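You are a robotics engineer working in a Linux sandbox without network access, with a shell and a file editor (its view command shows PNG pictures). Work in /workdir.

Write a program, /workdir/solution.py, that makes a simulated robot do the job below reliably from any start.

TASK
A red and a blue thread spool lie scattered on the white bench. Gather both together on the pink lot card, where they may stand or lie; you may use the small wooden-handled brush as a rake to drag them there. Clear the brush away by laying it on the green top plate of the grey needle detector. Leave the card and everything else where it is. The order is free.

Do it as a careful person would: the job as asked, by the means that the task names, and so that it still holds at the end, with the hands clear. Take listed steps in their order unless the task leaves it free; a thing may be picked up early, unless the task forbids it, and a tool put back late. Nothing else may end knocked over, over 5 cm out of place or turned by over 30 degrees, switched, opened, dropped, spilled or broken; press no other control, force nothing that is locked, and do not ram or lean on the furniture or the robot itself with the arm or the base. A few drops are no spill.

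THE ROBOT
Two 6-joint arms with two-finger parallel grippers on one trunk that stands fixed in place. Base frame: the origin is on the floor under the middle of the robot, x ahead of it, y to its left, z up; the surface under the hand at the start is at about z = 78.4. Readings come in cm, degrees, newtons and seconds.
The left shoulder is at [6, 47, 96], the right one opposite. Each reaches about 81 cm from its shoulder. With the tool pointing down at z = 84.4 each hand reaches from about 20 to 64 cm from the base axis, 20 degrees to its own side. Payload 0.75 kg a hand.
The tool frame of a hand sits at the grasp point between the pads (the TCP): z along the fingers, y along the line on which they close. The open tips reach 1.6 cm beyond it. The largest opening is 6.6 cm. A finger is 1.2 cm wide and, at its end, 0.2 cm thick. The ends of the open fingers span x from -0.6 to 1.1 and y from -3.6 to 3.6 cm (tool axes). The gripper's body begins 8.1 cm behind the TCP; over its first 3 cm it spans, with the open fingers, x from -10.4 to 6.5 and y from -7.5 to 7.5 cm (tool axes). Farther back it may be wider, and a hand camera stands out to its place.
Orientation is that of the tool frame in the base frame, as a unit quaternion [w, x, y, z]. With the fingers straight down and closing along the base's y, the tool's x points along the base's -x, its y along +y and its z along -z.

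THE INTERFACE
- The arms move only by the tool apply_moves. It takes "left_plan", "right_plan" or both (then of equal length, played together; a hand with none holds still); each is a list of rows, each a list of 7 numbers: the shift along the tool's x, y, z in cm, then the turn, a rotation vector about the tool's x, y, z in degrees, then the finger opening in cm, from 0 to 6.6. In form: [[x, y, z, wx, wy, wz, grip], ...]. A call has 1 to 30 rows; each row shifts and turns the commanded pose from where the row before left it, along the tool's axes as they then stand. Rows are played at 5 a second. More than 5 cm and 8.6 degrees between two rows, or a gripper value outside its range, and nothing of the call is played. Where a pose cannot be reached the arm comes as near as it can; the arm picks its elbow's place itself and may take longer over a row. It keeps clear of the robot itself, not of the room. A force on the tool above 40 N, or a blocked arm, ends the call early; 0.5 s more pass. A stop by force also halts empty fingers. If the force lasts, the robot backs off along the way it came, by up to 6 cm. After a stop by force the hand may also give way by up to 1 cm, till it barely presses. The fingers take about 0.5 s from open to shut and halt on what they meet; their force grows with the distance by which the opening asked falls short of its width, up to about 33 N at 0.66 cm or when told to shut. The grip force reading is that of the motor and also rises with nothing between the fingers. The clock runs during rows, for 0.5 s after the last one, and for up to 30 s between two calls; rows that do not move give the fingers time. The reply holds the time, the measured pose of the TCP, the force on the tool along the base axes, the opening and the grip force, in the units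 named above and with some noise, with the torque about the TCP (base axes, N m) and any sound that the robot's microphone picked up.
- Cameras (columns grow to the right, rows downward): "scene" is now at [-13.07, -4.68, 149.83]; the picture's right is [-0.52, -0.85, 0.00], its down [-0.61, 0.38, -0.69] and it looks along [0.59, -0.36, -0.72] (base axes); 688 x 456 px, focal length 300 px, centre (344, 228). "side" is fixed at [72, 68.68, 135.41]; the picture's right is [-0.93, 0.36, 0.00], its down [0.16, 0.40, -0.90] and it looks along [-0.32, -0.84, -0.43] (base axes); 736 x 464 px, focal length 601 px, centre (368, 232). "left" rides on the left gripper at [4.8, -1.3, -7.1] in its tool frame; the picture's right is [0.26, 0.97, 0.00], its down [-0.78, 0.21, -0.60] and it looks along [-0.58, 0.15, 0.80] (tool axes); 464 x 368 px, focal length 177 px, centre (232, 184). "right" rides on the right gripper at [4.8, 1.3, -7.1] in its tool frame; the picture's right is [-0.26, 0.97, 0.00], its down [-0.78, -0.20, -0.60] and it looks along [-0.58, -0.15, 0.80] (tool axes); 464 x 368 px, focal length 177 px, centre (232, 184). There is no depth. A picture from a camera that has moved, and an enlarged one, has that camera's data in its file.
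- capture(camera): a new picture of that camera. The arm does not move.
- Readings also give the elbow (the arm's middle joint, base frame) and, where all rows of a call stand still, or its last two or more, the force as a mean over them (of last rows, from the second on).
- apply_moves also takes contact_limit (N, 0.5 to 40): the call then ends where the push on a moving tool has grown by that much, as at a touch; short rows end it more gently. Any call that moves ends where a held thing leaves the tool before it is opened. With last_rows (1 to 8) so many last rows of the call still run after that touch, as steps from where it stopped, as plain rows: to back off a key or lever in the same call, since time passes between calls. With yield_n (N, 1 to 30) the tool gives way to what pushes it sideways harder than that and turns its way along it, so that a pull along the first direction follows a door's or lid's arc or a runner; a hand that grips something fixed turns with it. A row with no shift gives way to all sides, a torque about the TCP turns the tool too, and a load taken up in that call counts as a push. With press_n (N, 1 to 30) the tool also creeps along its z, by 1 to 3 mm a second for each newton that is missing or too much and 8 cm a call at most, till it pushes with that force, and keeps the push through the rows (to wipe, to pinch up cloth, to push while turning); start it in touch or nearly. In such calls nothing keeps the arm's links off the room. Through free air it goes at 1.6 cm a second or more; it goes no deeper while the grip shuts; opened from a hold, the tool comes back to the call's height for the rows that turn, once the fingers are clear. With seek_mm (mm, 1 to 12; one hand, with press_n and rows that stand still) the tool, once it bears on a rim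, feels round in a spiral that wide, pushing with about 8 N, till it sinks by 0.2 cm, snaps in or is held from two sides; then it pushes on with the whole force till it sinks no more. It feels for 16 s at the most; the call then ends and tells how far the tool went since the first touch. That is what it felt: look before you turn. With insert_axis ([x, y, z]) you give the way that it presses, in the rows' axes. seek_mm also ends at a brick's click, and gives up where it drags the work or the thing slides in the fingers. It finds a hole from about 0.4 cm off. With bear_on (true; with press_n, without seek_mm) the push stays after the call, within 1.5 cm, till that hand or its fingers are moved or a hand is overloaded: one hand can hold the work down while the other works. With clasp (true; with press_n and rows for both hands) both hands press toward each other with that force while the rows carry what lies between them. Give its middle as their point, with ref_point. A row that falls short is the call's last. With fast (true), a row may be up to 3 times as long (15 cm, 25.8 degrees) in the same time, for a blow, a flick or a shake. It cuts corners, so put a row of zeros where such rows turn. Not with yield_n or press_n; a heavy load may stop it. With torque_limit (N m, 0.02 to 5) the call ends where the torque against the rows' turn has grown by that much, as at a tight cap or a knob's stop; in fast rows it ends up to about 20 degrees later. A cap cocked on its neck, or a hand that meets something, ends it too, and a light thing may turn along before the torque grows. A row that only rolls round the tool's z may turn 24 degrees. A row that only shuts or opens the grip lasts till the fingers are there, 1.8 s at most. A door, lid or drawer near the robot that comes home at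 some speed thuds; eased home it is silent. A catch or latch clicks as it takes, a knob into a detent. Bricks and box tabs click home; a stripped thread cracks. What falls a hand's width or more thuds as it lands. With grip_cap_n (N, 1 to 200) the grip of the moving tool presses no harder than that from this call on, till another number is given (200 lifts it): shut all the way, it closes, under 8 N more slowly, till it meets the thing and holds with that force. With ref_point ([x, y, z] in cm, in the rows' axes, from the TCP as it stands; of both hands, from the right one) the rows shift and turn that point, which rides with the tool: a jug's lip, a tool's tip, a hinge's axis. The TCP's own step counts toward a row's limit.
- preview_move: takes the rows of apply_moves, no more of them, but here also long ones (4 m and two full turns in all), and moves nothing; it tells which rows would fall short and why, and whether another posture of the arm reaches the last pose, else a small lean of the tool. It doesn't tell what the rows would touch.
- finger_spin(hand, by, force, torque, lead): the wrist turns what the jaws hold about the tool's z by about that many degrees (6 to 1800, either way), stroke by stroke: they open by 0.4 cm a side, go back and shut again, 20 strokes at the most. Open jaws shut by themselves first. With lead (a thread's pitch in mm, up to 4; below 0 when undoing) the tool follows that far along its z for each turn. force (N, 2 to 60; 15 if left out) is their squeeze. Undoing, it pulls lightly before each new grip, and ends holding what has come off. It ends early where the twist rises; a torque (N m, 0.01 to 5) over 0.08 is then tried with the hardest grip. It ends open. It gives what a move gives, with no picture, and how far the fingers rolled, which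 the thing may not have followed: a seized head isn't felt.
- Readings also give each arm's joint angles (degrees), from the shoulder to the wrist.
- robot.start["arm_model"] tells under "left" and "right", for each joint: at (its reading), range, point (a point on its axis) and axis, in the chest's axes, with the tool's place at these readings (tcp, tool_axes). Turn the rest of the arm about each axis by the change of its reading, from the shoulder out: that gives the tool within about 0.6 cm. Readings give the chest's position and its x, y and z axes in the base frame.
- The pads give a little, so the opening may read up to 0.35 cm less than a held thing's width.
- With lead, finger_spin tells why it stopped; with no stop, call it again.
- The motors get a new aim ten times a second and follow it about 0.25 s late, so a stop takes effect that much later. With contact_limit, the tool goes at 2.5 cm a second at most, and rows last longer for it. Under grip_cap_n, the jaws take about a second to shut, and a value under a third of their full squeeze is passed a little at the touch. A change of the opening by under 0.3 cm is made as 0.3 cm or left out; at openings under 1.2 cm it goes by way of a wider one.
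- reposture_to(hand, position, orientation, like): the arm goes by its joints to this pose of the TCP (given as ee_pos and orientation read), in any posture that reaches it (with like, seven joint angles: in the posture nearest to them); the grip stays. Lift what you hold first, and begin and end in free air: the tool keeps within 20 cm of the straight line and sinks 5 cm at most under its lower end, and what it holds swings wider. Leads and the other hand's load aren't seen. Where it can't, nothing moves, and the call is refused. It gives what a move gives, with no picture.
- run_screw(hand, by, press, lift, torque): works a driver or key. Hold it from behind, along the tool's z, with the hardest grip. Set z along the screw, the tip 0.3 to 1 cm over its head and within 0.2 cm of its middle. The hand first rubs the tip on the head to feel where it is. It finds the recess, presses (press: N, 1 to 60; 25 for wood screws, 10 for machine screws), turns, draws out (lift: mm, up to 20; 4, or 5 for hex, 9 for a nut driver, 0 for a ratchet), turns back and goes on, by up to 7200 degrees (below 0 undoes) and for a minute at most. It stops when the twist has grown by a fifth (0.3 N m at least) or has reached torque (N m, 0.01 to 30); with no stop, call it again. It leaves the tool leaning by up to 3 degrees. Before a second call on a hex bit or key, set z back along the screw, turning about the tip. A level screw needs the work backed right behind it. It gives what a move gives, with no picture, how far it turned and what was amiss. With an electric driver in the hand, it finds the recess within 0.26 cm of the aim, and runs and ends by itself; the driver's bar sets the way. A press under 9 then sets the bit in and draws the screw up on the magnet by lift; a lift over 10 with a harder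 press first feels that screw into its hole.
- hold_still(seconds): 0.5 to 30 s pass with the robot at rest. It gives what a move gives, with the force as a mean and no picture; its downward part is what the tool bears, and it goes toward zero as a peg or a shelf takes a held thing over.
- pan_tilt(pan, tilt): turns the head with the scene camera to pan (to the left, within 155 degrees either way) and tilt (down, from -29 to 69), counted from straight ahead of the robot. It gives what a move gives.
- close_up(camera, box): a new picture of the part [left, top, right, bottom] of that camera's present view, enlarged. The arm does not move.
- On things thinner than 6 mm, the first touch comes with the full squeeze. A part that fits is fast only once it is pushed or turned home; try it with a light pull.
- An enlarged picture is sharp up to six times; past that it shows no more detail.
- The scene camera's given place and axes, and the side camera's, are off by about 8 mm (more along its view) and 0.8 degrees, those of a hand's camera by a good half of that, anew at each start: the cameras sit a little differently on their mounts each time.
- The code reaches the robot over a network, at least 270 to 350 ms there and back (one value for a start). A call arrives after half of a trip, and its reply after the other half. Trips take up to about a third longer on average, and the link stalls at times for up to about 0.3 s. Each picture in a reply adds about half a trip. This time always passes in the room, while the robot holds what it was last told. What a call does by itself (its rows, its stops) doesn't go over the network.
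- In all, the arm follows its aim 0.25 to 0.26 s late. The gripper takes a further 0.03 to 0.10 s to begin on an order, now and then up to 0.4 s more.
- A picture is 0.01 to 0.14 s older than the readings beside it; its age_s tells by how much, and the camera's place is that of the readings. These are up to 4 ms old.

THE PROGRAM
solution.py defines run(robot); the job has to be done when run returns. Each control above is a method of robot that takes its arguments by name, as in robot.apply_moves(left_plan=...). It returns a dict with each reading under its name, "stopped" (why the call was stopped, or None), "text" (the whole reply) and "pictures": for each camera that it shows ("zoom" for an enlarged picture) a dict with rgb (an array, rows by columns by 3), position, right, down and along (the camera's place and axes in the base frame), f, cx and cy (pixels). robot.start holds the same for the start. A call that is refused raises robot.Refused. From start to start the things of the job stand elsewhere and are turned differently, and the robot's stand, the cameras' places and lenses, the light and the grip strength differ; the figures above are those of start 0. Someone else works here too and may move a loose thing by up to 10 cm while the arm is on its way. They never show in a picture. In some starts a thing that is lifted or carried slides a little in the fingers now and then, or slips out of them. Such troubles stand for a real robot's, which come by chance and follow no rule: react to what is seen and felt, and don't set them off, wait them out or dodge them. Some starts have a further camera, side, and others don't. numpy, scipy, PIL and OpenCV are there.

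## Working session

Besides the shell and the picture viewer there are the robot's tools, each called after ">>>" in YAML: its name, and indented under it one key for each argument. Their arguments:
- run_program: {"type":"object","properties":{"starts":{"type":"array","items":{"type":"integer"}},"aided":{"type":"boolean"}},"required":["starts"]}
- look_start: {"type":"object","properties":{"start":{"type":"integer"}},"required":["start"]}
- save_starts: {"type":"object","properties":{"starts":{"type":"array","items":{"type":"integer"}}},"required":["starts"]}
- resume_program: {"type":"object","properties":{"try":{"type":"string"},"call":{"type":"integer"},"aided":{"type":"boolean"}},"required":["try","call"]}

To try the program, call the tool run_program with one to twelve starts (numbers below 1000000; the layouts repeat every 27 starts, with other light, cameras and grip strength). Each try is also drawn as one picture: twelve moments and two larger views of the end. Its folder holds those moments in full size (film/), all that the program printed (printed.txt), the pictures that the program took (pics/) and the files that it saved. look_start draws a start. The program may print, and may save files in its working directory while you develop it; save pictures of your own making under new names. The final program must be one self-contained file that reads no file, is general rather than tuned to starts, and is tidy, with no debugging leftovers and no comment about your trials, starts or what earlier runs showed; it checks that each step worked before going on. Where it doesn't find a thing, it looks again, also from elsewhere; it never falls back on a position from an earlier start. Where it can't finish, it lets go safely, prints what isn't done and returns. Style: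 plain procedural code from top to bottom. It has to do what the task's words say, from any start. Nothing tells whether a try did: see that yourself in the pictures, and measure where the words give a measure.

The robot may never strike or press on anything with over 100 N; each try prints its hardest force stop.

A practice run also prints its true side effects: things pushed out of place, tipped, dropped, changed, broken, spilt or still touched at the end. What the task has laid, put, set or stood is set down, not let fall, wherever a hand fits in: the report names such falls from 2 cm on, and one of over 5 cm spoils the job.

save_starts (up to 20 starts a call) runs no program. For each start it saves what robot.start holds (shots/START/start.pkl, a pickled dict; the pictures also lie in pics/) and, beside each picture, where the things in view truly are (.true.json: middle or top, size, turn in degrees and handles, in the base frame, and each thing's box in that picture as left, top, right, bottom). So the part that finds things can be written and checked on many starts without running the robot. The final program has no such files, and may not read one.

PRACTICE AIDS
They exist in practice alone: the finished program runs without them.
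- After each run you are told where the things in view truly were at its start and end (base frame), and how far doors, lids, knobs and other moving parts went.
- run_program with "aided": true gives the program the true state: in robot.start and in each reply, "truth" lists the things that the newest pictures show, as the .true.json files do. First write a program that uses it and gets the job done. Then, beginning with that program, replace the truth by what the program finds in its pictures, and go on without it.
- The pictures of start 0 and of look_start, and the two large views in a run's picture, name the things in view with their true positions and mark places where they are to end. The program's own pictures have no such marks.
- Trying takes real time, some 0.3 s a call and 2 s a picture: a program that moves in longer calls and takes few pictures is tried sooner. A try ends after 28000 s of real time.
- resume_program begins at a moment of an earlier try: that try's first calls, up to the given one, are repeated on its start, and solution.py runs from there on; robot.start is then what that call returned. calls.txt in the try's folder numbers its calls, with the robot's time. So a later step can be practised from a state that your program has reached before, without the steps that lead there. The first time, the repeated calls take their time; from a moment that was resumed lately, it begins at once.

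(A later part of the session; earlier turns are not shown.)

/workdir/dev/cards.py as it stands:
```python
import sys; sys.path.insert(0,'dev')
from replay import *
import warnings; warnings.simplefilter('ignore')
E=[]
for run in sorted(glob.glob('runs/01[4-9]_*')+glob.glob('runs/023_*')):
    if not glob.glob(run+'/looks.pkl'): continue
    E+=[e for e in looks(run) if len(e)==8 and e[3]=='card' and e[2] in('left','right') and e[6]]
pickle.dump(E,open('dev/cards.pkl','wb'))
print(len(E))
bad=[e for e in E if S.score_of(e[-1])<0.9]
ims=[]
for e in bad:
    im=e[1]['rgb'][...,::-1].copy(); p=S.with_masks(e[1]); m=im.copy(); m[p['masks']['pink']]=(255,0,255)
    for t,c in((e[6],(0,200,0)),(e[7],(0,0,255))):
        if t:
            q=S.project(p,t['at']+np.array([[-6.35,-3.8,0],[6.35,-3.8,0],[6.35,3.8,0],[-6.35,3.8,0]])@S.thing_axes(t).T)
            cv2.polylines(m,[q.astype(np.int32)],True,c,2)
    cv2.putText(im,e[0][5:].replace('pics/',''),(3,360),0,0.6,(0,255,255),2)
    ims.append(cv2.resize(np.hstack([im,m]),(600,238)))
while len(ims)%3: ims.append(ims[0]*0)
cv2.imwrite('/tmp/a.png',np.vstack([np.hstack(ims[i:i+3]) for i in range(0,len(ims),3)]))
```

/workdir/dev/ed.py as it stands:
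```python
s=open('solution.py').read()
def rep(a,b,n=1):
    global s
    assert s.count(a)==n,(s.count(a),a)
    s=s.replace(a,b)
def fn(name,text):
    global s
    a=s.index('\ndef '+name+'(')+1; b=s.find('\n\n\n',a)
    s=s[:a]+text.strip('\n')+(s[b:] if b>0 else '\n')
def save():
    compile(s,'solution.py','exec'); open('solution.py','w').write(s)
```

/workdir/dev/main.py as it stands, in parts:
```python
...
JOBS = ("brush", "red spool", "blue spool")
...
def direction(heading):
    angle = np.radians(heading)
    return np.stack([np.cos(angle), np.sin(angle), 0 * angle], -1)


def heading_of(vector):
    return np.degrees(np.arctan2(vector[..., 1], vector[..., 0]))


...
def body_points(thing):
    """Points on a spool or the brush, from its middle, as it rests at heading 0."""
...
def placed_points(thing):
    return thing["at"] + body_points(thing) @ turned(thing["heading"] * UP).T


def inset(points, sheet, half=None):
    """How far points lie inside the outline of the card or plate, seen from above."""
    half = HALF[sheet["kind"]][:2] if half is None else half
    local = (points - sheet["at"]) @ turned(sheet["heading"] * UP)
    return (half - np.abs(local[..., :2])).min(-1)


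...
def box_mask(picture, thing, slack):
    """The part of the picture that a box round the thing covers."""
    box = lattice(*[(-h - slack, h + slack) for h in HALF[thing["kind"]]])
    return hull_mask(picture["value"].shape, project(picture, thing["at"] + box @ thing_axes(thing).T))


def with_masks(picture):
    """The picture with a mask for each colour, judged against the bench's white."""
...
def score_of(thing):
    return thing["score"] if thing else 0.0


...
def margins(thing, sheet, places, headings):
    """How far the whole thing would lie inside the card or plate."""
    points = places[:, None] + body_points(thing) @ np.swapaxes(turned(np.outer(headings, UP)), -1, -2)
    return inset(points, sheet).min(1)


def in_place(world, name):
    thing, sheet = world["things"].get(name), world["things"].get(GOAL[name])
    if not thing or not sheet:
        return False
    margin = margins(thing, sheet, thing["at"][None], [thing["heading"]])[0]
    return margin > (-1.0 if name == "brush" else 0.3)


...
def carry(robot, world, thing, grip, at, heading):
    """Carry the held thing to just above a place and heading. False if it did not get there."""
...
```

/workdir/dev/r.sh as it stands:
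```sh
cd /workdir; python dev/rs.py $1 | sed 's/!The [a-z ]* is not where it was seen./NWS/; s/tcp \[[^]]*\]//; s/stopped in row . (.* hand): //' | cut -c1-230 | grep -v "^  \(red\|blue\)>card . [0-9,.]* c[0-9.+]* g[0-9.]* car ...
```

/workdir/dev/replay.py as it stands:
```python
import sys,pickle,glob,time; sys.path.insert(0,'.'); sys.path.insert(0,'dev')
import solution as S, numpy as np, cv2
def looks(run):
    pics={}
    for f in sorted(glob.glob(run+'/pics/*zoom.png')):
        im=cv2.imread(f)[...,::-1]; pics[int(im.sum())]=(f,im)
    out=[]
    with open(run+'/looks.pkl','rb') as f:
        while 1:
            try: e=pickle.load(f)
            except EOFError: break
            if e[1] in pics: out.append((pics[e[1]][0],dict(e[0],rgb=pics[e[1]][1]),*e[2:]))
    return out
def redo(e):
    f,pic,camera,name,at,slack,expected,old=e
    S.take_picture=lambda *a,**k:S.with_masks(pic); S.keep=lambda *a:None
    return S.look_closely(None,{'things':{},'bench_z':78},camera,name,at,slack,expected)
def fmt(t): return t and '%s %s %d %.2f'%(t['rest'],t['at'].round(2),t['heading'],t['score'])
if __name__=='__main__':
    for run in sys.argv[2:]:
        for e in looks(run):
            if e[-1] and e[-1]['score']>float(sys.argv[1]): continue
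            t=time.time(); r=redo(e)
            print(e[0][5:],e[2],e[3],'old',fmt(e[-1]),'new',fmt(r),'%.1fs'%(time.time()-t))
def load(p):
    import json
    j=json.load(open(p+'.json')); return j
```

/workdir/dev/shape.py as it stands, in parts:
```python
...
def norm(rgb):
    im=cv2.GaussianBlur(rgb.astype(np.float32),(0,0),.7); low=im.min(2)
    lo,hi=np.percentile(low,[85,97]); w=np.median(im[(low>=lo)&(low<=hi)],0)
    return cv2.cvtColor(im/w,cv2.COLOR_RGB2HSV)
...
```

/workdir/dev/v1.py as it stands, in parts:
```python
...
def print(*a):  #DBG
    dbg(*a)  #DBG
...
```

>>> run_program:
  starts: [145,172,199,152,179,171,166,175]

```text
start 145: the program ran to its end; ended at 180 s after 134 calls; force stops 0; side effects: none; picture: runs/024_start145/film.png
truly, at the start (base frame, cm): thread spool middle [37.9, 72.2, 80.2], turned -167.0 degrees; lot card top [32.4, 33.7, 78.1], turned -104.0 degrees; thread spool middle [35.7, 60.5, 80.2], turned 155.0 degrees; suede brush middle [45.8, 16.7, 79.5], turned 80.0 degrees; detector plate top [81.0, 33.2, 86.2], turned -84.0 degrees; lot card middle [32.4, 33.7, 78.1], turned -101.0 degrees; zero key middle [57.9, 48.6, 83.2], slid to -0.0 (shut 0.0, open 0.5); count key middle [57.6, 50.6, 83.2], slid to -0.0 (shut 0.0, open 0.5); eraser middle [61.3, 12.5, 78.7], turned -14.0 degrees; tally counter middle [57.7, 49.8, 80.5], turned -84.0 degrees; detector test card middle [59.8, 40.0, 78.3], turned -78.0 degrees
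truly, at the end (base frame, cm): thread spool middle [32.8, 32.7, 79.5], turned -20.0 degrees; lot card top [33.6, 33.3, 78.1], turned -103.0 degrees; thread spool middle [34.2, 36.1, 80.3], turned 114.0 degrees; suede brush middle [79.0, 44.3, 87.7], turned 179.0 degrees; detector plate top [81.0, 33.2, 86.2], turned -84.0 degrees; lot card middle [33.6, 33.3, 78.1], turned -100.0 degrees; zero key middle [57.9, 48.6, 83.2], slid to -0.0 (shut 0.0, open 0.5); count key middle [57.6, 50.6, 83.2], slid to -0.0 (shut 0.0, open 0.5)
truly, parts that move: zero key slides from 0 (shut) to 5 (open) mm: -0 at the start, -0 to -0 on the way, -0 at the end; count key slides from 0 (shut) to 5 (open) mm: -0 at the start, -0 to -0 on the way, -0 at the end; detector power key slides from 0 (shut) to 2 (open) mm: -0 at the start, -0 to -0 on the way, -0 at the end

start 172: the program ran to its end; ended at 202 s after 147 calls; force stops 0; side effects: none; picture: runs/024_start172/film.png
truly, at the start (base frame, cm): thread spool middle [37.9, 72.2, 80.9], turned -167.0 degrees; lot card top [32.4, 33.7, 78.8], turned -104.0 degrees; thread spool middle [35.6, 60.5, 80.9], turned 155.0 degrees; suede brush middle [45.8, 16.7, 80.2], turned 80.0 degrees; detector plate top [80.9, 33.2, 86.9], turned -84.0 degrees; lot card middle [32.4, 33.7, 78.8], turned -101.0 degrees; eraser middle [61.3, 12.5, 79.3], turned -14.0 degrees
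truly, at the end (base frame, cm): thread spool middle [33.4, 35.3, 81.0], turned 81.0 degrees; lot card top [32.5, 33.7, 78.8], turned -104.0 degrees; thread spool middle [32.5, 30.5, 81.0], turned 95.0 degrees; suede brush middle [81.5, 46.9, 88.4], turned 179.0 degrees; detector plate top [80.9, 33.2, 86.9], turned -84.0 degrees; lot card middle [32.5, 33.7, 78.8], turned -101.0 degrees; count key middle [57.6, 50.6, 83.9], slid to -0.0 (shut 0.0, open 0.5)
truly, parts that move: count key slides from 0 (shut) to 5 (open) mm: -0 at the start, -0 to -0 on the way, -0 at the end; zero key slides from 0 (shut) to 5 (open) mm: -0 at the start, -0 to -0 on the way, -0 at the end; detector power key slides from 0 (shut) to 2 (open) mm: -0 at the start, -0 to -0 on the way, -0 at the end

start 199: the program ran to its end; ended at 201 s after 149 calls; force stops 0; side effects: none; picture: runs/024_start199/film.png
truly, at the start (base frame, cm): thread spool middle [37.9, 72.2, 80.3], turned -167.0 degrees; lot card top [32.4, 33.7, 78.2], turned -104.0 degrees; thread spool middle [35.6, 60.5, 80.3], turned 155.0 degrees; suede brush middle [45.8, 16.7, 79.5], turned 80.0 degrees; detector plate top [80.9, 33.2, 86.3], turned -84.0 degrees; zero key middle [57.9, 48.7, 83.3], slid to -0.0 (shut 0.0, open 0.5); lot card middle [32.4, 33.7, 78.2], turned -101.0 degrees; count key middle [57.6, 50.6, 83.3], slid to -0.0 (shut 0.0, open 0.5); tied bundle of ten uppers middle [51.8, -84.1, 100.4], turned 6.0 degrees; tally counter middle [57.7, 49.8, 80.5], turned -84.0 degrees; detector test card middle [59.8, 40.0, 78.4], turned -78.0 degrees; single boot upper from beside the counter middle [62.2, 66.0, 84.8]
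truly, at the end (base frame, cm): thread spool middle [33.6, 35.9, 80.3], turned 80.0 degrees; lot card top [32.4, 33.7, 78.2], turned -104.0 degrees; thread spool middle [32.2, 30.7, 80.3], turned 106.0 degrees; suede brush middle [81.0, 46.6, 87.7], turned 179.0 degrees; detector plate top [80.9, 33.2, 86.3], turned -84.0 degrees; lot card middle [32.4, 33.7, 78.2], turned -101.0 degrees; zero key middle [57.9, 48.7, 83.3], slid to -0.0 (shut 0.0, open 0.5); count key middle [57.6, 50.6, 83.3], slid to -0.0 (shut 0.0, open 0.5)
truly, parts that move: zero key slides from 0 (shut) to 5 (open) mm: -0 at the start, -0 to -0 on the way, -0 at the end; count key slides from 0 (shut) to 5 (open) mm: -0 at the start, -0 to -0 on the way, -0 at the end; detector power key slides from 0 (shut) to 2 (open) mm: -0 at the start, -0 to -0 on the way, -0 at the end

start 152: the program ran to its end; ended at 178 s after 134 calls; force stops 0; side effects: none; picture: runs/024_start152/film.png
truly, at the start (base frame, cm): thread spool middle [44.4, 71.3, 80.8], turned -13.0 degrees; lot card top [36.7, 57.1, 78.7], turned -32.0 degrees; thread spool middle [22.7, 63.3, 80.8], turned -122.0 degrees; suede brush middle [46.3, 27.4, 80.1], turned -115.0 degrees; detector plate top [79.0, 38.0, 86.8], turned -81.0 degrees; zero key middle [54.9, 56.2, 83.8], slid to -0.0 (shut 0.0, open 0.5); lot card middle [36.7, 57.1, 78.7], turned -29.0 degrees; count key middle [54.7, 58.1, 83.8], slid to -0.0 (shut 0.0, open 0.5); tally counter middle [54.8, 57.4, 81.1], turned -83.0 degrees; detector test card middle [57.0, 47.5, 78.9], turned -77.0 degrees; eraser middle [58.7, 20.1, 79.2], turned -13.0 degrees; single boot upper from beside the counter middle [59.1, 73.5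, 85.3]
truly, at the end (base frame, cm): thread spool middle [37.6, 56.8, 80.9], turned 17.0 degrees; lot card top [36.7, 57.1, 78.7], turned -32.0 degrees; thread spool middle [34.5, 58.5, 80.9], turned -102.0 degrees; suede brush middle [79.3, 48.2, 88.3], turned 171.0 degrees; detector plate top [79.0, 38.0, 86.8], turned -81.0 degrees; tied bundle of ten uppers middle [50.1, -76.6, 100.9], turned 6.0 degrees; lot card middle [36.7, 57.1, 78.7], turned -29.0 degrees; zero key middle [54.9, 56.2, 83.8], slid to -0.0 (shut 0.0, open 0.5); count key middle [54.7, 58.1, 83.8], slid to -0.0 (shut 0.0, open 0.5)
truly, parts that move: zero key slides from 0 (shut) to 5 (open) mm: -0 at the start, -0 to -0 on the way, -0 at the end; count key slides from 0 (shut) to 5 (open) mm: -0 at the start, -0 to -0 on the way, -0 at the end; detector power key slides from 0 (shut) to 2 (open) mm: -0 at the start, -0 to -0 on the way, -0 at the end

start 179: the program ran to its end; ended at 200 s after 147 calls; force stops 0; side effects: none; picture: runs/024_start179/film.png
truly, at the start (base frame, cm): thread spool middle [44.4, 71.3, 80.8], turned -13.0 degrees; lot card top [36.7, 57.1, 78.8], turned -32.0 degrees; thread spool middle [22.7, 63.2, 80.8], turned -122.0 degrees; suede brush middle [46.3, 27.4, 80.1], turned -115.0 degrees; detector plate top [79.0, 38.0, 86.8], turned -81.0 degrees; tied bundle of ten uppers middle [50.1, -76.7, 101.0], turned 6.0 degrees; zero key middle [55.0, 56.1, 83.8], slid to -0.0 (shut 0.0, open 0.5); count key middle [54.7, 58.1, 83.8], slid to -0.0 (shut 0.0, open 0.5); lot card middle [36.7, 57.1, 78.7], turned -29.0 degrees; tally counter middle [54.8, 57.3, 81.1], turned -83.0 degrees; detector test card middle [57.0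, 47.5, 78.9], turned -77.0 degrees; dust cloth middle [14.0, -78.7, 95.6], its own corners [[0.5, -94.4, 95.6], [28.5, -92.4, 95.7], [27.0, -64.0, 95.6], [-1.1, -66.0, 95.6]], 100% lying open; eraser middle [58.7, 20.0, 79.3], turned -13.0 degrees; single boot upper from beside the counter middle [59.1, 73.5, 85.3]
truly, at the end (base frame, cm): thread spool middle [38.3, 55.8, 80.9], turned 17.0 degrees; lot card top [36.7, 57.1, 78.8], turned -32.0 degrees; thread spool middle [34.6, 57.9, 80.9], turned -138.0 degrees; suede brush middle [78.0, 47.3, 88.3], turned 170.0 degrees; detector plate top [79.0, 38.0, 86.8], turned -81.0 degrees; tied bundle of ten uppers middle [50.1, -76.7, 101.0], turned 6.0 degrees; lot card middle [36.7, 57.1, 78.7], turned -29.0 degrees; zero key middle [55.0, 56.1, 83.8], slid to -0.0 (shut 0.0, open 0.5); count key middle [54.7, 58.1, 83.8], slid to -0.0 (shut 0.0, open 0.5)
truly, parts that move: zero key slides from 0 (shut) to 5 (open) mm: -0 at the start, -0 to -0 on the way, -0 at the end; count key slides from 0 (shut) to 5 (open) mm: -0 at the start, -0 to -0 on the way, -0 at the end

start 171: the program ran to its end; ended at 184 s after 132 calls; force stops 0; side effects: none; picture: runs/024_start171/film.png
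truly, at the start (base frame, cm): thread spool middle [47.5, 70.4, 79.5], turned 45.0 degrees; lot card top [35.5, 44.4, 77.4], turned -131.0 degrees; thread spool middle [24.9, 62.4, 79.5], turned -120.0 degrees; suede brush middle [37.3, 26.1, 78.7], turned 10.0 degrees; detector plate top [79.4, 31.6, 85.5], turned -86.0 degrees; lot card middle [35.5, 44.4, 77.4], turned -128.0 degrees; zero key middle [57.0, 48.0, 82.5], slid to -0.0 (shut 0.0, open 0.5); count key middle [56.8, 50.0, 82.5], slid to -0.0 (shut 0.0, open 0.5); tally counter middle [56.9, 49.2, 79.7], turned -86.0 degrees; tied bundle of ten uppers middle [45.1, -84.4, 99.6], turned 3.0 degrees; detector test card middle [58.5, 39.3, 77.6], turned -80.0 degrees; single boot upper from beside the counter middle [62.0, 65.1, 84.0]
truly, at the end (base frame, cm): thread spool middle [33.7, 42.5, 79.6], turned 54.0 degrees; lot card top [35.5, 44.4, 77.4], turned -131.0 degrees; thread spool middle [37.5, 46.4, 79.6], turned -161.0 degrees; suede brush middle [78.4, 38.4, 86.9], turned 160.0 degrees; detector plate top [79.4, 31.6, 85.5], turned -86.0 degrees; lot card middle [35.5, 44.4, 77.4], turned -128.0 degrees; zero key middle [57.0, 48.0, 82.5], slid to -0.0 (shut 0.0, open 0.5); count key middle [56.8, 50.0, 82.5], slid to -0.0 (shut 0.0, open 0.5); tied bundle of ten uppers middle [45.1, -84.4, 99.6], turned 3.0 degrees
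truly, parts that move: zero key slides from 0 (shut) to 5 (open) mm: -0 at the start, -0 to -0 on the way, -0 at the end; count key slides from 0 (shut) to 5 (open) mm: -0 at the start, -0 to -0 on the way, -0 at the end; detector power key slides from 0 (shut) to 2 (open) mm: -0 at the start, -0 to -0 on the way, -0 at the end

start 166: the program ran to its end; ended at 174 s after 131 calls; force stops 0; side effects: none; picture: runs/024_start166/film.png
truly, at the start (base frame, cm): thread spool middle [38.8, 72.3, 80.5], turned -51.0 degrees; lot card top [33.2, 50.7, 78.4], turned -138.0 degrees; thread spool middle [45.2, 54.7, 80.5], turned -121.0 degrees; suede brush middle [52.3, 22.5, 79.8], turned 52.0 degrees; detector plate top [79.4, 32.4, 86.5], turned -85.0 degrees; lot card middle [33.2, 50.7, 78.4], turned -135.0 degrees; zero key middle [56.5, 48.1, 83.5], slid to -0.0 (shut 0.0, open 0.5); count key middle [56.4, 50.1, 83.5], slid to -0.0 (shut 0.0, open 0.5); tally counter middle [56.4, 49.3, 80.8], turned -85.0 degrees; detector test card middle [58.4, 39.5, 78.6], turned -79.0 degrees; eraser middle [59.4, 11.9, 79.0], turned -15.0 degrees; single boot upper from beside the counter middle [61.1, 65.4, 85.0]
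truly, at the end (base frame, cm): thread spool middle [31.0, 49.0, 80.6], turned -51.0 degrees; lot card top [33.2, 50.7, 78.4], turned -138.0 degrees; thread spool middle [34.6, 52.6, 80.6], turned -120.0 degrees; suede brush middle [77.5, 41.7, 88.0], turned 162.0 degrees; detector plate top [79.4, 32.4, 86.5], turned -85.0 degrees; lot card middle [33.2, 50.7, 78.4], turned -135.0 degrees; zero key middle [56.5, 48.1, 83.5], slid to -0.0 (shut 0.0, open 0.5); count key middle [56.4, 50.1, 83.5], slid to -0.0 (shut 0.0, open 0.5)
truly, parts that move: zero key slides from 0 (shut) to 5 (open) mm: -0 at the start, -0 to -0 on the way, -0 at the end; count key slides from 0 (shut) to 5 (open) mm: -0 at the start, -0 to -0 on the way, -0 at the end; detector power key slides from 0 (shut) to 2 (open) mm: -0 at the start, -0 to -0 on the way, -0 at the end

start 175: the program ran to its end; ended at 430 s after 304 calls; force stops 0; side effects: none; picture: runs/024_start175/film.png
truly, at the start (base frame, cm): thread spool middle [46.6, 56.8, 80.4], turned -78.0 degrees; lot card top [43.4, 33.7, 78.3], turned -16.0 degrees; thread spool middle [23.6, 52.7, 80.4], turned -46.0 degrees; suede brush middle [31.9, 11.8, 79.7], turned 156.0 degrees; detector plate top [77.9, 25.2, 86.4], turned -83.0 degrees; count key middle [54.5, 42.4, 83.4], slid to -0.0 (shut 0.0, open 0.5); tally counter middle [54.6, 41.6, 80.7], turned -83.0 degrees; lot card middle [43.4, 33.7, 78.3], turned -13.0 degrees; eraser middle [58.3, 4.3, 78.8], turned -13.0 degrees; single boot upper from beside the counter middle [58.9, 57.8, 84.9]; detector test card middle [56.7, 31.8, 78.5], turned -77.0 degrees; detector power key middle [67.0, 7.8, 83.2], slid to -0.0 (shut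 0.0, open 0.2)
truly, at the end (base frame, cm): thread spool middle [40.2, 34.7, 80.5], turned -151.0 degrees; lot card top [43.5, 33.7, 78.3], turned -16.0 degrees; thread spool middle [44.6, 33.1, 80.5], turned 150.0 degrees; suede brush middle [77.9, 38.1, 87.9], turned 160.0 degrees; detector plate top [77.9, 25.2, 86.4], turned -83.0 degrees; count key middle [54.5, 42.4, 83.4], slid to -0.0 (shut 0.0, open 0.5); lot card middle [43.5, 33.7, 78.3], turned -13.0 degrees; tally counter middle [54.6, 41.6, 80.7], turned -83.0 degrees
truly, parts that move: count key slides from 0 (shut) to 5 (open) mm: -0 at the start, -0 to -0 on the way, -0 at the end; detector power key slides from 0 (shut) to 2 (open) mm: -0 at the start, -0 to -0 on the way, -0 at the end; zero key slides from 0 (shut) to 5 (open) mm: -0 at the start, -0 to -0 on the way, -0 at the end
```

```bash
cd /workdir && bash dev/r.sh 024; for d in runs/024_*; do grep -h "^    sheet" $d/log.txt | sed "s/^    sheet/$(basename $d)/" | tr -d '()[],' ; done | tr -s ' ' | paste -d'|' - -
```

```text
024_start145 
  brush>plate l 45,0,180,2.6 c0.4+3.7 g3.08 car2.7 z0.33 F6.5 
  red>card l 10,0,0,0 c0.0+0.0 g1.96 car1.5 sheet[-0.3,-1.2,0.5],2,0.97 z-0.45 F17.5 
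  blue>card l 20,0,0,0 c0.0+0.6 g1.99 car2.6 z-1.05 F14.1 ?red spool upright 0.7 ?blue spool lying 0.8 DONE
024_start152 !mount None 
  brush>plate l 50,0,180,2.6 c0.4+4.1 g3.09 car2.9 z0.1 F6.9 
  blue>card l 20,0,0,0 c0.7+0.2 g2.03 car1.9 sheet[1.,-1.3,-0.6],0,0.79 z0. F10.8 DONE
024_start166 
  brush>plate l 45,0,180,2.6 c2.8+4.2 g3.09 car2.8 z-0.3 F7.5 
  blue>card l 10,0,0,0 c0.0+0.2 g2.03 car1.5 z-0.55 F19.2 ?red spool upright 0.7 DONE
024_start171 !mount None !mount None 
  brush>plate l 45,0,180,2.6 c4.5+5.3 g3.11 car2.9 z-0.06 F7.1 
024_start172 
  brush>plate l 50,0,180,2.6 c0.4+8.5 NWS 
  brush>plate l 50,0,180,2.6 c0.4+8.6 g3.11 car2.8 z1.03 F10.0 
  blue>card l 10,0,0,0 c0.0+0.2 g1.99 car1.5 z-0.55 F12.7 !Not done: the brush is not seen on the plate.
024_start175 
  brush>bench l 20,0,180,2.6 c0.3+6.9 g2.93 car2.1 z-0.06 F12.2 
  brush>plate l 45,0,180,2.6 c0.5+3.4 g3.07 car2.8 z0.23 F8.3 
  red>card l 0,0,0,0 c0.5+0.0 !look None  NWS 
  red>card l 10,0,0,0 c0.8+0.0 NWS 
  blue>card l 40,0,0,0 c1.4+3.3 g2.14 !The left arm could not move: it found no way there; nothing moved !The left arm could not move: it found no way there; nothing moved car3.8 !The way with the blue spool is blocked. car2. z0. 
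  blue>card l 40,0,0,0 c2.8+3.2 g2.14 !The left arm could not move: it found no way there; nothing moved !The left arm could not move: it found no way there; nothing moved car3.9 !The way with the blue spool is blocked. car2.1 z0.
  blue>card l 10,0,0,0 c5.2+1.4 g2.06 car2.2 sheet[0.3,0.1,0.2],3,0.94 z-0.28 F12.8 DONE
024_start179 
  brush>plate l 45,0,180,2.6 c0.4+3.3 g3.08 car2.9 z-0.05 F7.4 
  red>card l 10,0,0,0 c0.4+0.0 !look None  NWS 
  red>card l 10,0,0,0 c0.0+0.0 g2.05 car1.5 sheet[-1.4,3.9,0.2],-89,0.8 z0.03 F14.1 
  blue>card l 20,0,0,0 c0.9+0.2 g2.05 car2.1 sheetNone z-0.04 F15.2 DONE
024_start199 !mount None 
  brush>plate l 50,0,180,2.6 c0.4+4.8 g3.08 car2.7 z0.14 F8.3 
  blue>card l 10,0,0,0 c0.0+0.2 !look None  NWS 
024_start145 -0.3 -1.2 0.5 2 0.97|024_start145 -0.5 -1.9 0.5 2 1.0
024_start152 -1. 0. 0.2 1 1.0|024_start152 1. -1.3 -0.6 0 0.79
024_start166 -0.3 0.3 0.4 -4 1.0|024_start166 -0.7 1. 0.7 -4 1.0
024_start171 -0. -0.8 0.2 -2 1.0|024_start171 -0.2 -0.5 0.3 -2 1.0
024_start172 -0.2 -0.1 0.3 2 1.0|024_start172 0.2 0.2 0.5 2 1.0
024_start175 0.5 0.8 0.1 3 1.0|024_start175 0.3 0.1 0.2 3 0.94
024_start179 -1.4 3.9 0.2 -89 0.8|024_start179 None
024_start199 0.3 -0.1 0.2 2 1.0|024_start199 0.7 0.1 0.6 2 1.0
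```

```bash
cd /workdir && awk '/Moving the blue/{p=1} p' runs/024_start145/log.txt | cut -c1-130; grep -B6 "Moving the blue" runs/024_start145/log.txt | head -6; echo; grep "seen brush\|seen plate\|    to \|gap" runs/024_start172/log.txt | cut -c1-130; echo; awk '/Moving the blue/{p=1} p' runs/024_start175/log.txt | grep -v "low\|seen plate\|seen brush\|look" | cut -c1-170
```

```text
Moving the blue spool onto the card with the left hand.
    style 20 0 0 0 o6.6 skew -11 cost 0.0+0.6 t 111.6
    look ('upright', ([38.64, 72.9 , 79.61]), 51, (0.92)) tcp [36.06 70.51 90.31]
    look ('upright', ([38.32, 72.9 , 79.91]), 51, (0.95)) tcp [36.73 71.38 86.06]
    look ('upright', ([38.24, 72.93, 80.  ]), 51, (0.95)) tcp [36.99 71.76 83.99]
    look ('upright', ([38.19, 72.97, 80.  ]), 51, (0.96)) tcp [37.72 72.42 82.49]
    off [-0.04  0.06 -0.08] press -0.5 [-8.5, -8.3, 4.9]
    gap 1.99 shift [1.55 2.42 0.05] [-39.  19.   0. 122.  -2.  19.   3.]
    to [31.1 30.3 79.9] -110.0 put 0.6
    path z [2. 2. 2. 2. 2. 2. 2. 2. 2. 2. 2. 2. 2. 2. 4. 7. 8. 8. 8. 2.]
    carried [ 0.1 -0.2  2.6] 1.96 [  16.    6.    0.  130.   27.   48. -114.]
    sheet (([-0.5, -1.9,  0.5]), 2, (1.0))
     low 2.1 [-0.02  0.29  2.34] 7.6 1.85
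     low 1.7 [0.05 0.04 1.94] 9.5 1.85
     low 1.3 [-0.05 -0.02  1.41] 6.6 1.85
     low 1.1 [-0.1   0.01  1.14] 5.9 1.85
     low 0.8 [-0.16 -0.01  0.96] 6.3 1.85
     low 0.6 [-0.19  0.02  0.67] 6.3 1.85
     low 0.3 [-0.2   0.03  0.36] 6.8 1.85
     low 0.1 [-0.22  0.1   0.14] 5.6 1.85
     low -0.2 [-0.22  0.09 -0.08] 5.8 1.85
     low -0.4 [-0.13  0.04 -0.26] 5.2 1.85
     low -0.7 [-0.11  0.04 -0.61] 6.2 1.85
     low -0.9 [-0.09  0.02 -0.73] 8.3 1.85
     low -1.2 [-0.1   0.03 -1.01] 8.7 0.8
     low -1.4 [-0.08  0.03 -1.05] 14.1 0.8
  seen plate upright [79.2 32.  85.9] 96 score 1.00 z 85.5
  seen brush upright [77.4 43.  87.3] 180 score 0.99 z 87.0
  seen card upright [32.7 32.2 77.8] 81 score 1.00 z 78.2
  seen red spool upright [33.3 34.9 79.9] 34 score 0.79 z 79.8
  seen blue spool lying [32.  31.7 79.2] 71 score 0.89 z 79.1
Done: both spools are on the card and the brush lies on the plate.
     low -0.8 [ 0.42 -0.19 -0.45] 17.5 1.93
  seen plate upright [79.2 32.  85.9] 96 score 1.00 z 85.5
  seen brush upright [77.4 43.  87.3] 180 score 0.99 z 87.1
  seen card upright [31.5 32.6 77.8] 79 score 1.00 z 78.2
  seen red spool upright [32.3 34.5 79.9] 34 score 0.95 z 79.7
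  seen blue spool upright [36.6 70.5 79.9] 51 score 0.92 z 79.1

  seen plate upright [84.6 34.1 86.9] 97 score 1.00 z 88.4
  seen brush upright [47.9 16.9 80.2] 80 score 1.00 z 80.9
  seen plate upright [84.7 34.1 86.9] 97 score 1.00 z 88.5
  seen brush upright [45.6 22.3 80.2] 78 score 1.00 z 80.9
    gap 3.11 shift [-1.37 -0.51  0.45] [  10.   35.    0.  104.   62.   60. -134.]
    to [83.  48.  88.3] -180.0 put 6.3
  seen plate upright [84.6 34.  86.9] 97 score 1.00 z 88.3
  seen brush upright [85.9 48.4 88.3] 178 score 1.00 z 89.3
    gap 2.03 shift [-1.54 -0.88 -0.21] [-24.  10.   0. 131.  -2.  30.   7.]
    to [33.7 31.9 81. ] -30.0 put 0.0
  seen plate upright [84.7 34.  86.9] 97 score 1.00 z 88.4
  seen brush upright [85.9 48.4 88.3] 178 score 1.00 z 89.3
    gap 1.99 shift [-1.73 -1.14 -0.26] [-39.  21.   0. 113.   0.  36.   1.]
    to [34.7 36.5 81. ] -70.0 put 0.2
  seen plate upright [84.6 34.  86.9] 97 score 1.00 z 88.4
  seen brush upright [85.9 48.5 88.3] 178 score 1.00 z 89.3

Moving the blue spool onto the card with the left hand.
    style 40 0 0 0 o6.6 skew -50 cost 1.4+3.3 t 211.0
    off [ 0.02 -0.01 -0.02] press -0.4 [-11.6, -2.8, 6.5]
    gap 2.14 shift [ 1.86 -1.    0.75] [ -23.   20.    0.  128.   97.   21. -124.]
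    to [39.1 35.3 80.2] 0.0 put 3.2
    path z [2. 4. 4. 2. 2. 2. 2. 2. 2. 2. 4. 7. 2.]
    swung [ -13.    8.    0.  135.   95.   12. -110.]
    swung [  -8.    6.    0.  137.  106.    9. -117.]
    swung [  -4.    5.    0.  139.  125.    7. -131.]
    swung [   1.    4.   -0.  140.  157.    5. -159.]
The left arm could not move: it found no way there; nothing moved
    path z [ 2. -0. -1. -1. -1.  1.  3.  4. -1.]
    swung [   1.    1.   -0.  140.  118.    2. -120.]
    swung [  0.  -2.  -0. 139.  38.   3. -40.]
The left arm could not move: it found no way there; nothing moved
    carried [ 2.6 11.6  3.8] 2.14 [  0.   0.   0. 140.  46.   3. -49.]
The way with the blue spool is blocked.
    path z [ 2. -0. -2. -4. -4. -4. -2. -2. -4.]
    swung [  0.  -4.  -0. 139.  21.   6. -23.]
    swung [ -3.  -3.   0. 139.  48.   7. -53.]
    swung [ -7.   1.   0. 139.  84.   7. -93.]
    swung [ -10.    6.    0.  138.  104.   10. -116.]
    swung [-18.   6.   0. 131.  71.  18. -91.]
    carried [-0.4 -0.3  2. ] 2.14 [ -23.   13.    0.  127.   74.   21. -100.]
  seen card upright [42.7 35.1 78.1] 167 score 1.00 z 78.6
  seen red spool upright [43.8 34.5 80.2] 28 score 0.94 z 79.7
  seen blue spool upright [46.  58.4 80.2] 43 score 0.88 z 80.1
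Moving the blue spool onto the card with the left hand.
    style 40 0 0 0 o6.6 skew -52 cost 2.8+3.2 t 290.2
    off [ 0.12  0.07 -0.07] press -0.4 [-11.7, -3.2, 5.8]
    gap 2.14 shift [ 1.84 -0.97  0.76] [ -24.   20.    0.  128.   97.   21. -124.]
    to [39.1 35.3 80.2] 0.0 put 3.2
    path z [2. 4. 4. 2. 2. 2. 2. 2. 2. 2. 4. 7. 2.]
    swung [ -13.    8.    0.  135.   95.   12. -110.]
    swung [  -9.    6.    0.  137.  107.    9. -118.]
    swung [  -4.    5.    0.  139.  125.    7. -132.]
    swung [   0.    4.   -0.  140.  156.    5. -159.]
The left arm could not move: it found no way there; nothing moved
    path z [ 2. -0. -1. -1. -1.  1.  3.  4. -1.]
    swung [   0.    1.   -0.  140.  118.    2. -121.]
    swung [  0.  -2.  -0. 139.  39.   3. -42.]
The left arm could not move: it found no way there; nothing moved
    carried [ 2.6 11.7  3.9] 2.14 [  0.   0.   0. 140.  46.   3. -49.]
The way with the blue spool is blocked.
    path z [ 2. -0. -2. -4. -4. -4. -2. -2. -4.]
    swung [  0.  -4.  -0. 139.  21.   6. -24.]
    swung [ -3.  -3.   0. 139.  47.   7. -53.]
    swung [ -7.   1.   0. 139.  84.   7. -92.]
    swung [ -10.    6.    0.  138.  104.   10. -116.]
    swung [-19.   6.   0. 131.  71.  18. -91.]
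    carried [-0.5 -0.2  2.1] 2.14 [ -24.   12.    0.  128.   75.   21. -101.]
  seen card upright [42.7 35.1 78.1] 167 score 1.00 z 78.6
  seen red spool upright [43.8 34.5 80.2] 28 score 0.95 z 79.8
  seen blue spool upright [46.1 58.3 80.2] 42 score 0.89 z 80.1
Moving the blue spool onto the card with the left hand.
    style 10 0 0 0 o6.6 skew 7 cost 5.2+1.4 t 367.5
    off [-0.03  0.01 -0.04] press -0.5 [-13.0, -3.5, 3.8]
    gap 2.06 shift [ 0.5  -1.21 -0.08] [-11.  24.   0. 110. -10.  39.  46.]
    to [39.9 36.3 80.2] -20.0 put 1.4
    path z [ 2. 15. 12. 10.  8.  8.  5.  3.  2.  2.  4.  7.  2.]
    carried [0.1 0.1 2.2] 1.93 [ 19.  10.   0. 122.   0.  38.  -2.]
    sheet (([0.3, 0.1, 0.2]), 3, (0.94))
  seen card upright [42.7 35.1 78.1] 167 score 1.00 z 78.6
  seen red spool upright [43.8 34.5 80.2] 29 score 0.95 z 79.7
  seen blue spool upright [39.5 36.1 80.2] 31 score 0.92 z 79.8
Done: both spools are on the card and the brush lies on the plate.
```

```bash
cd /workdir && sed -i "s#glob.glob('runs/023_\*')#glob.glob('runs/02[3-9]_*')#; s#bad=\[e for e in E if S.score_of(e\[-1\])<0.9\]#bad=[e for e in E if S.score_of(redo(e))<0.9]#" dev/cards.py && python dev/cards.py 2>/dev/null; python - <<'E' 2>/dev/null
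import sys; sys.path.insert(0,'/workdir/dev')
from replay import *
E=pickle.load(open('dev/cards.pkl','rb'))
for e in E:
    if '024_start179' in e[0] or '024_start152' in e[0] or '023' in e[0]:
        p=e[1]; rgb=cv2.GaussianBlur(p['rgb'].astype(np.float32),(0,0),0.8); least=rgb.min(2); lo,hi=np.percentile(least,[88,98]); w=np.median(rgb[(least>=lo)&(least<=hi)],0)
        hsv=cv2.cvtColor(rgb/w,cv2.COLOR_RGB2HSV); m=S.box_mask(S.with_masks(p),e[6],0)&(hsv[...,2]>0.8)&(hsv[...,1]<0.2)
        print(e[0],w,np.percentile(hsv[m],[25,50,75],axis=0).round(3).tolist())
E
```

```text
116
runs/023_start145/pics/074_zoom.png [238.05829 254.69278 254.81245] [[226.689, 0.053, 0.893], [314.837, 0.128, 0.979], [319.879, 0.138, 1.036]]
runs/023_start145/pics/146_zoom.png [254.8064  254.81747 254.81767] [[185.984, 0.065, 0.918], [285.359, 0.097, 0.968], [292.224, 0.101, 1.0]]
runs/024_start152/pics/084_zoom.png [209.4351  218.23747 214.62593] [[34.737, 0.051, 0.871], [351.983, 0.163, 0.979], [356.307, 0.18, 1.052]]
runs/024_start152/pics/132_zoom.png [209.20038 218.17627 214.66734] [[37.188, 0.053, 0.859], [349.737, 0.11, 0.904], [352.668, 0.17, 0.97]]
runs/024_start179/pics/101_zoom.png [254.65912 254.6755  254.67288] [[259.786, 0.006, 0.913], [308.4, 0.082, 0.974], [321.133, 0.108, 1.0]]
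runs/024_start179/pics/147_zoom.png [254.60391 254.61774 254.61804] [[190.406, 0.024, 0.913], [296.728, 0.068, 0.969], [308.514, 0.094, 1.0]]
```

View /tmp/a.png

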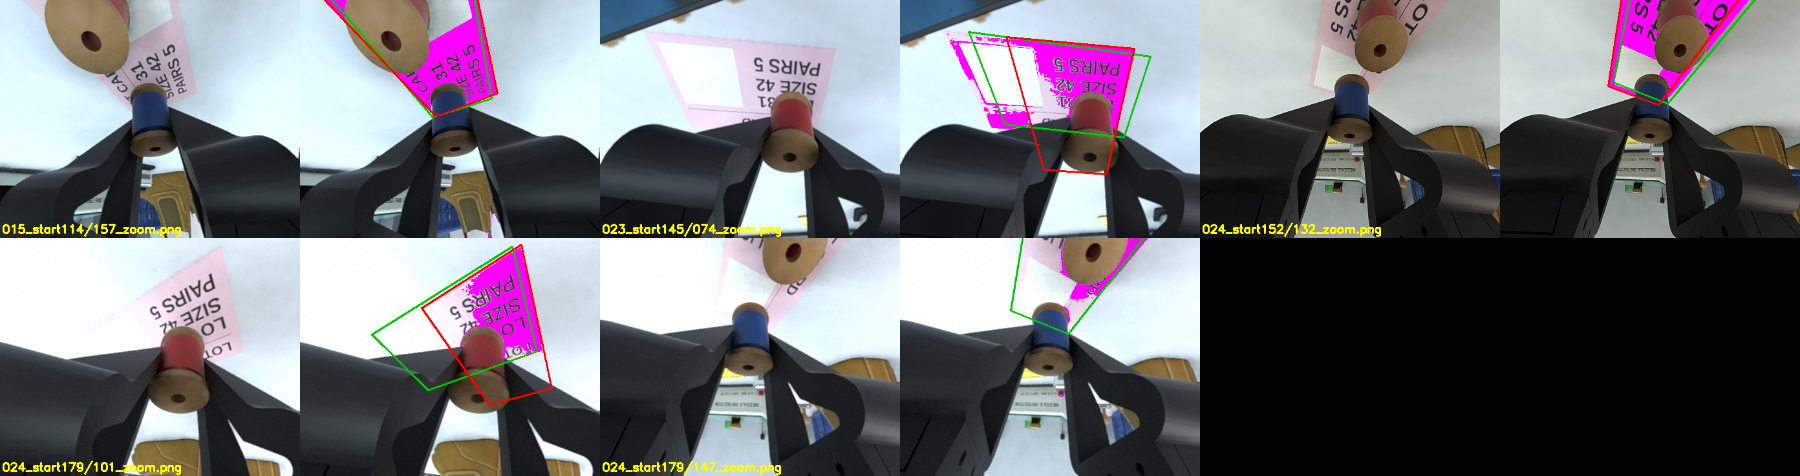

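```bash
cd /workdir && python - <<'E'
import sys; sys.path.insert(0,'dev')
import ed
ed.rep('if score_of(seen) > 0.8 and','if score_of(seen) > 0.72 and')
ed.rep('''def put_down(robot''','''def berth(world, name, place):
    """A step away from the things next to this place, to keep clear of them until the hand camera has looked."""
    step = np.zeros(3)
    for other in JOBS:
        if other != name and other in world["things"]:
            apart = place - world["things"][other]["at"]
            step += direction(heading_of(apart)) * np.clip(6.5 - np.linalg.norm(apart), 0.0, 1.5)
    return step


def put_down(robot''')
ed.rep('''    arrived = carry(robot, world, thing, grip, at, heading)
''','''    arrived = carry(robot, world, thing, grip, at + berth(world, name, place), heading)
''')
ed.rep('''            at, heading = taken
''','''            world["failed"][name] += 3 * [(thing["at"], grip["style"])]  # This grip would lead the same way again.
            at, heading = taken
''')
ed.rep('''    margin = margins(thing, sheet, thing["at"][None], [thing["heading"]])[0]
    return margin > (-1.0 if name == "brush" else 0.3)
''','''    needed = np.where(body_points(thing)[:, 0] > 0, -1.0, -2.0) if name == "brush" else 0.3
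    return bool(np.all(inset(placed_points(thing), sheet) > needed))
''')
ed.rep('''def in_place(world, name):
''','''def in_place(world, name):
    """Whether the thing is seen on its goal. The brush's handle, which bears on nothing, may reach a bit farther."""
''')
ed.save()
E
cp solution.py dev/main.py; awk 'length>120 && !/#DBG/{print FNR": "length}' solution.py
```

```text
(no output)
```

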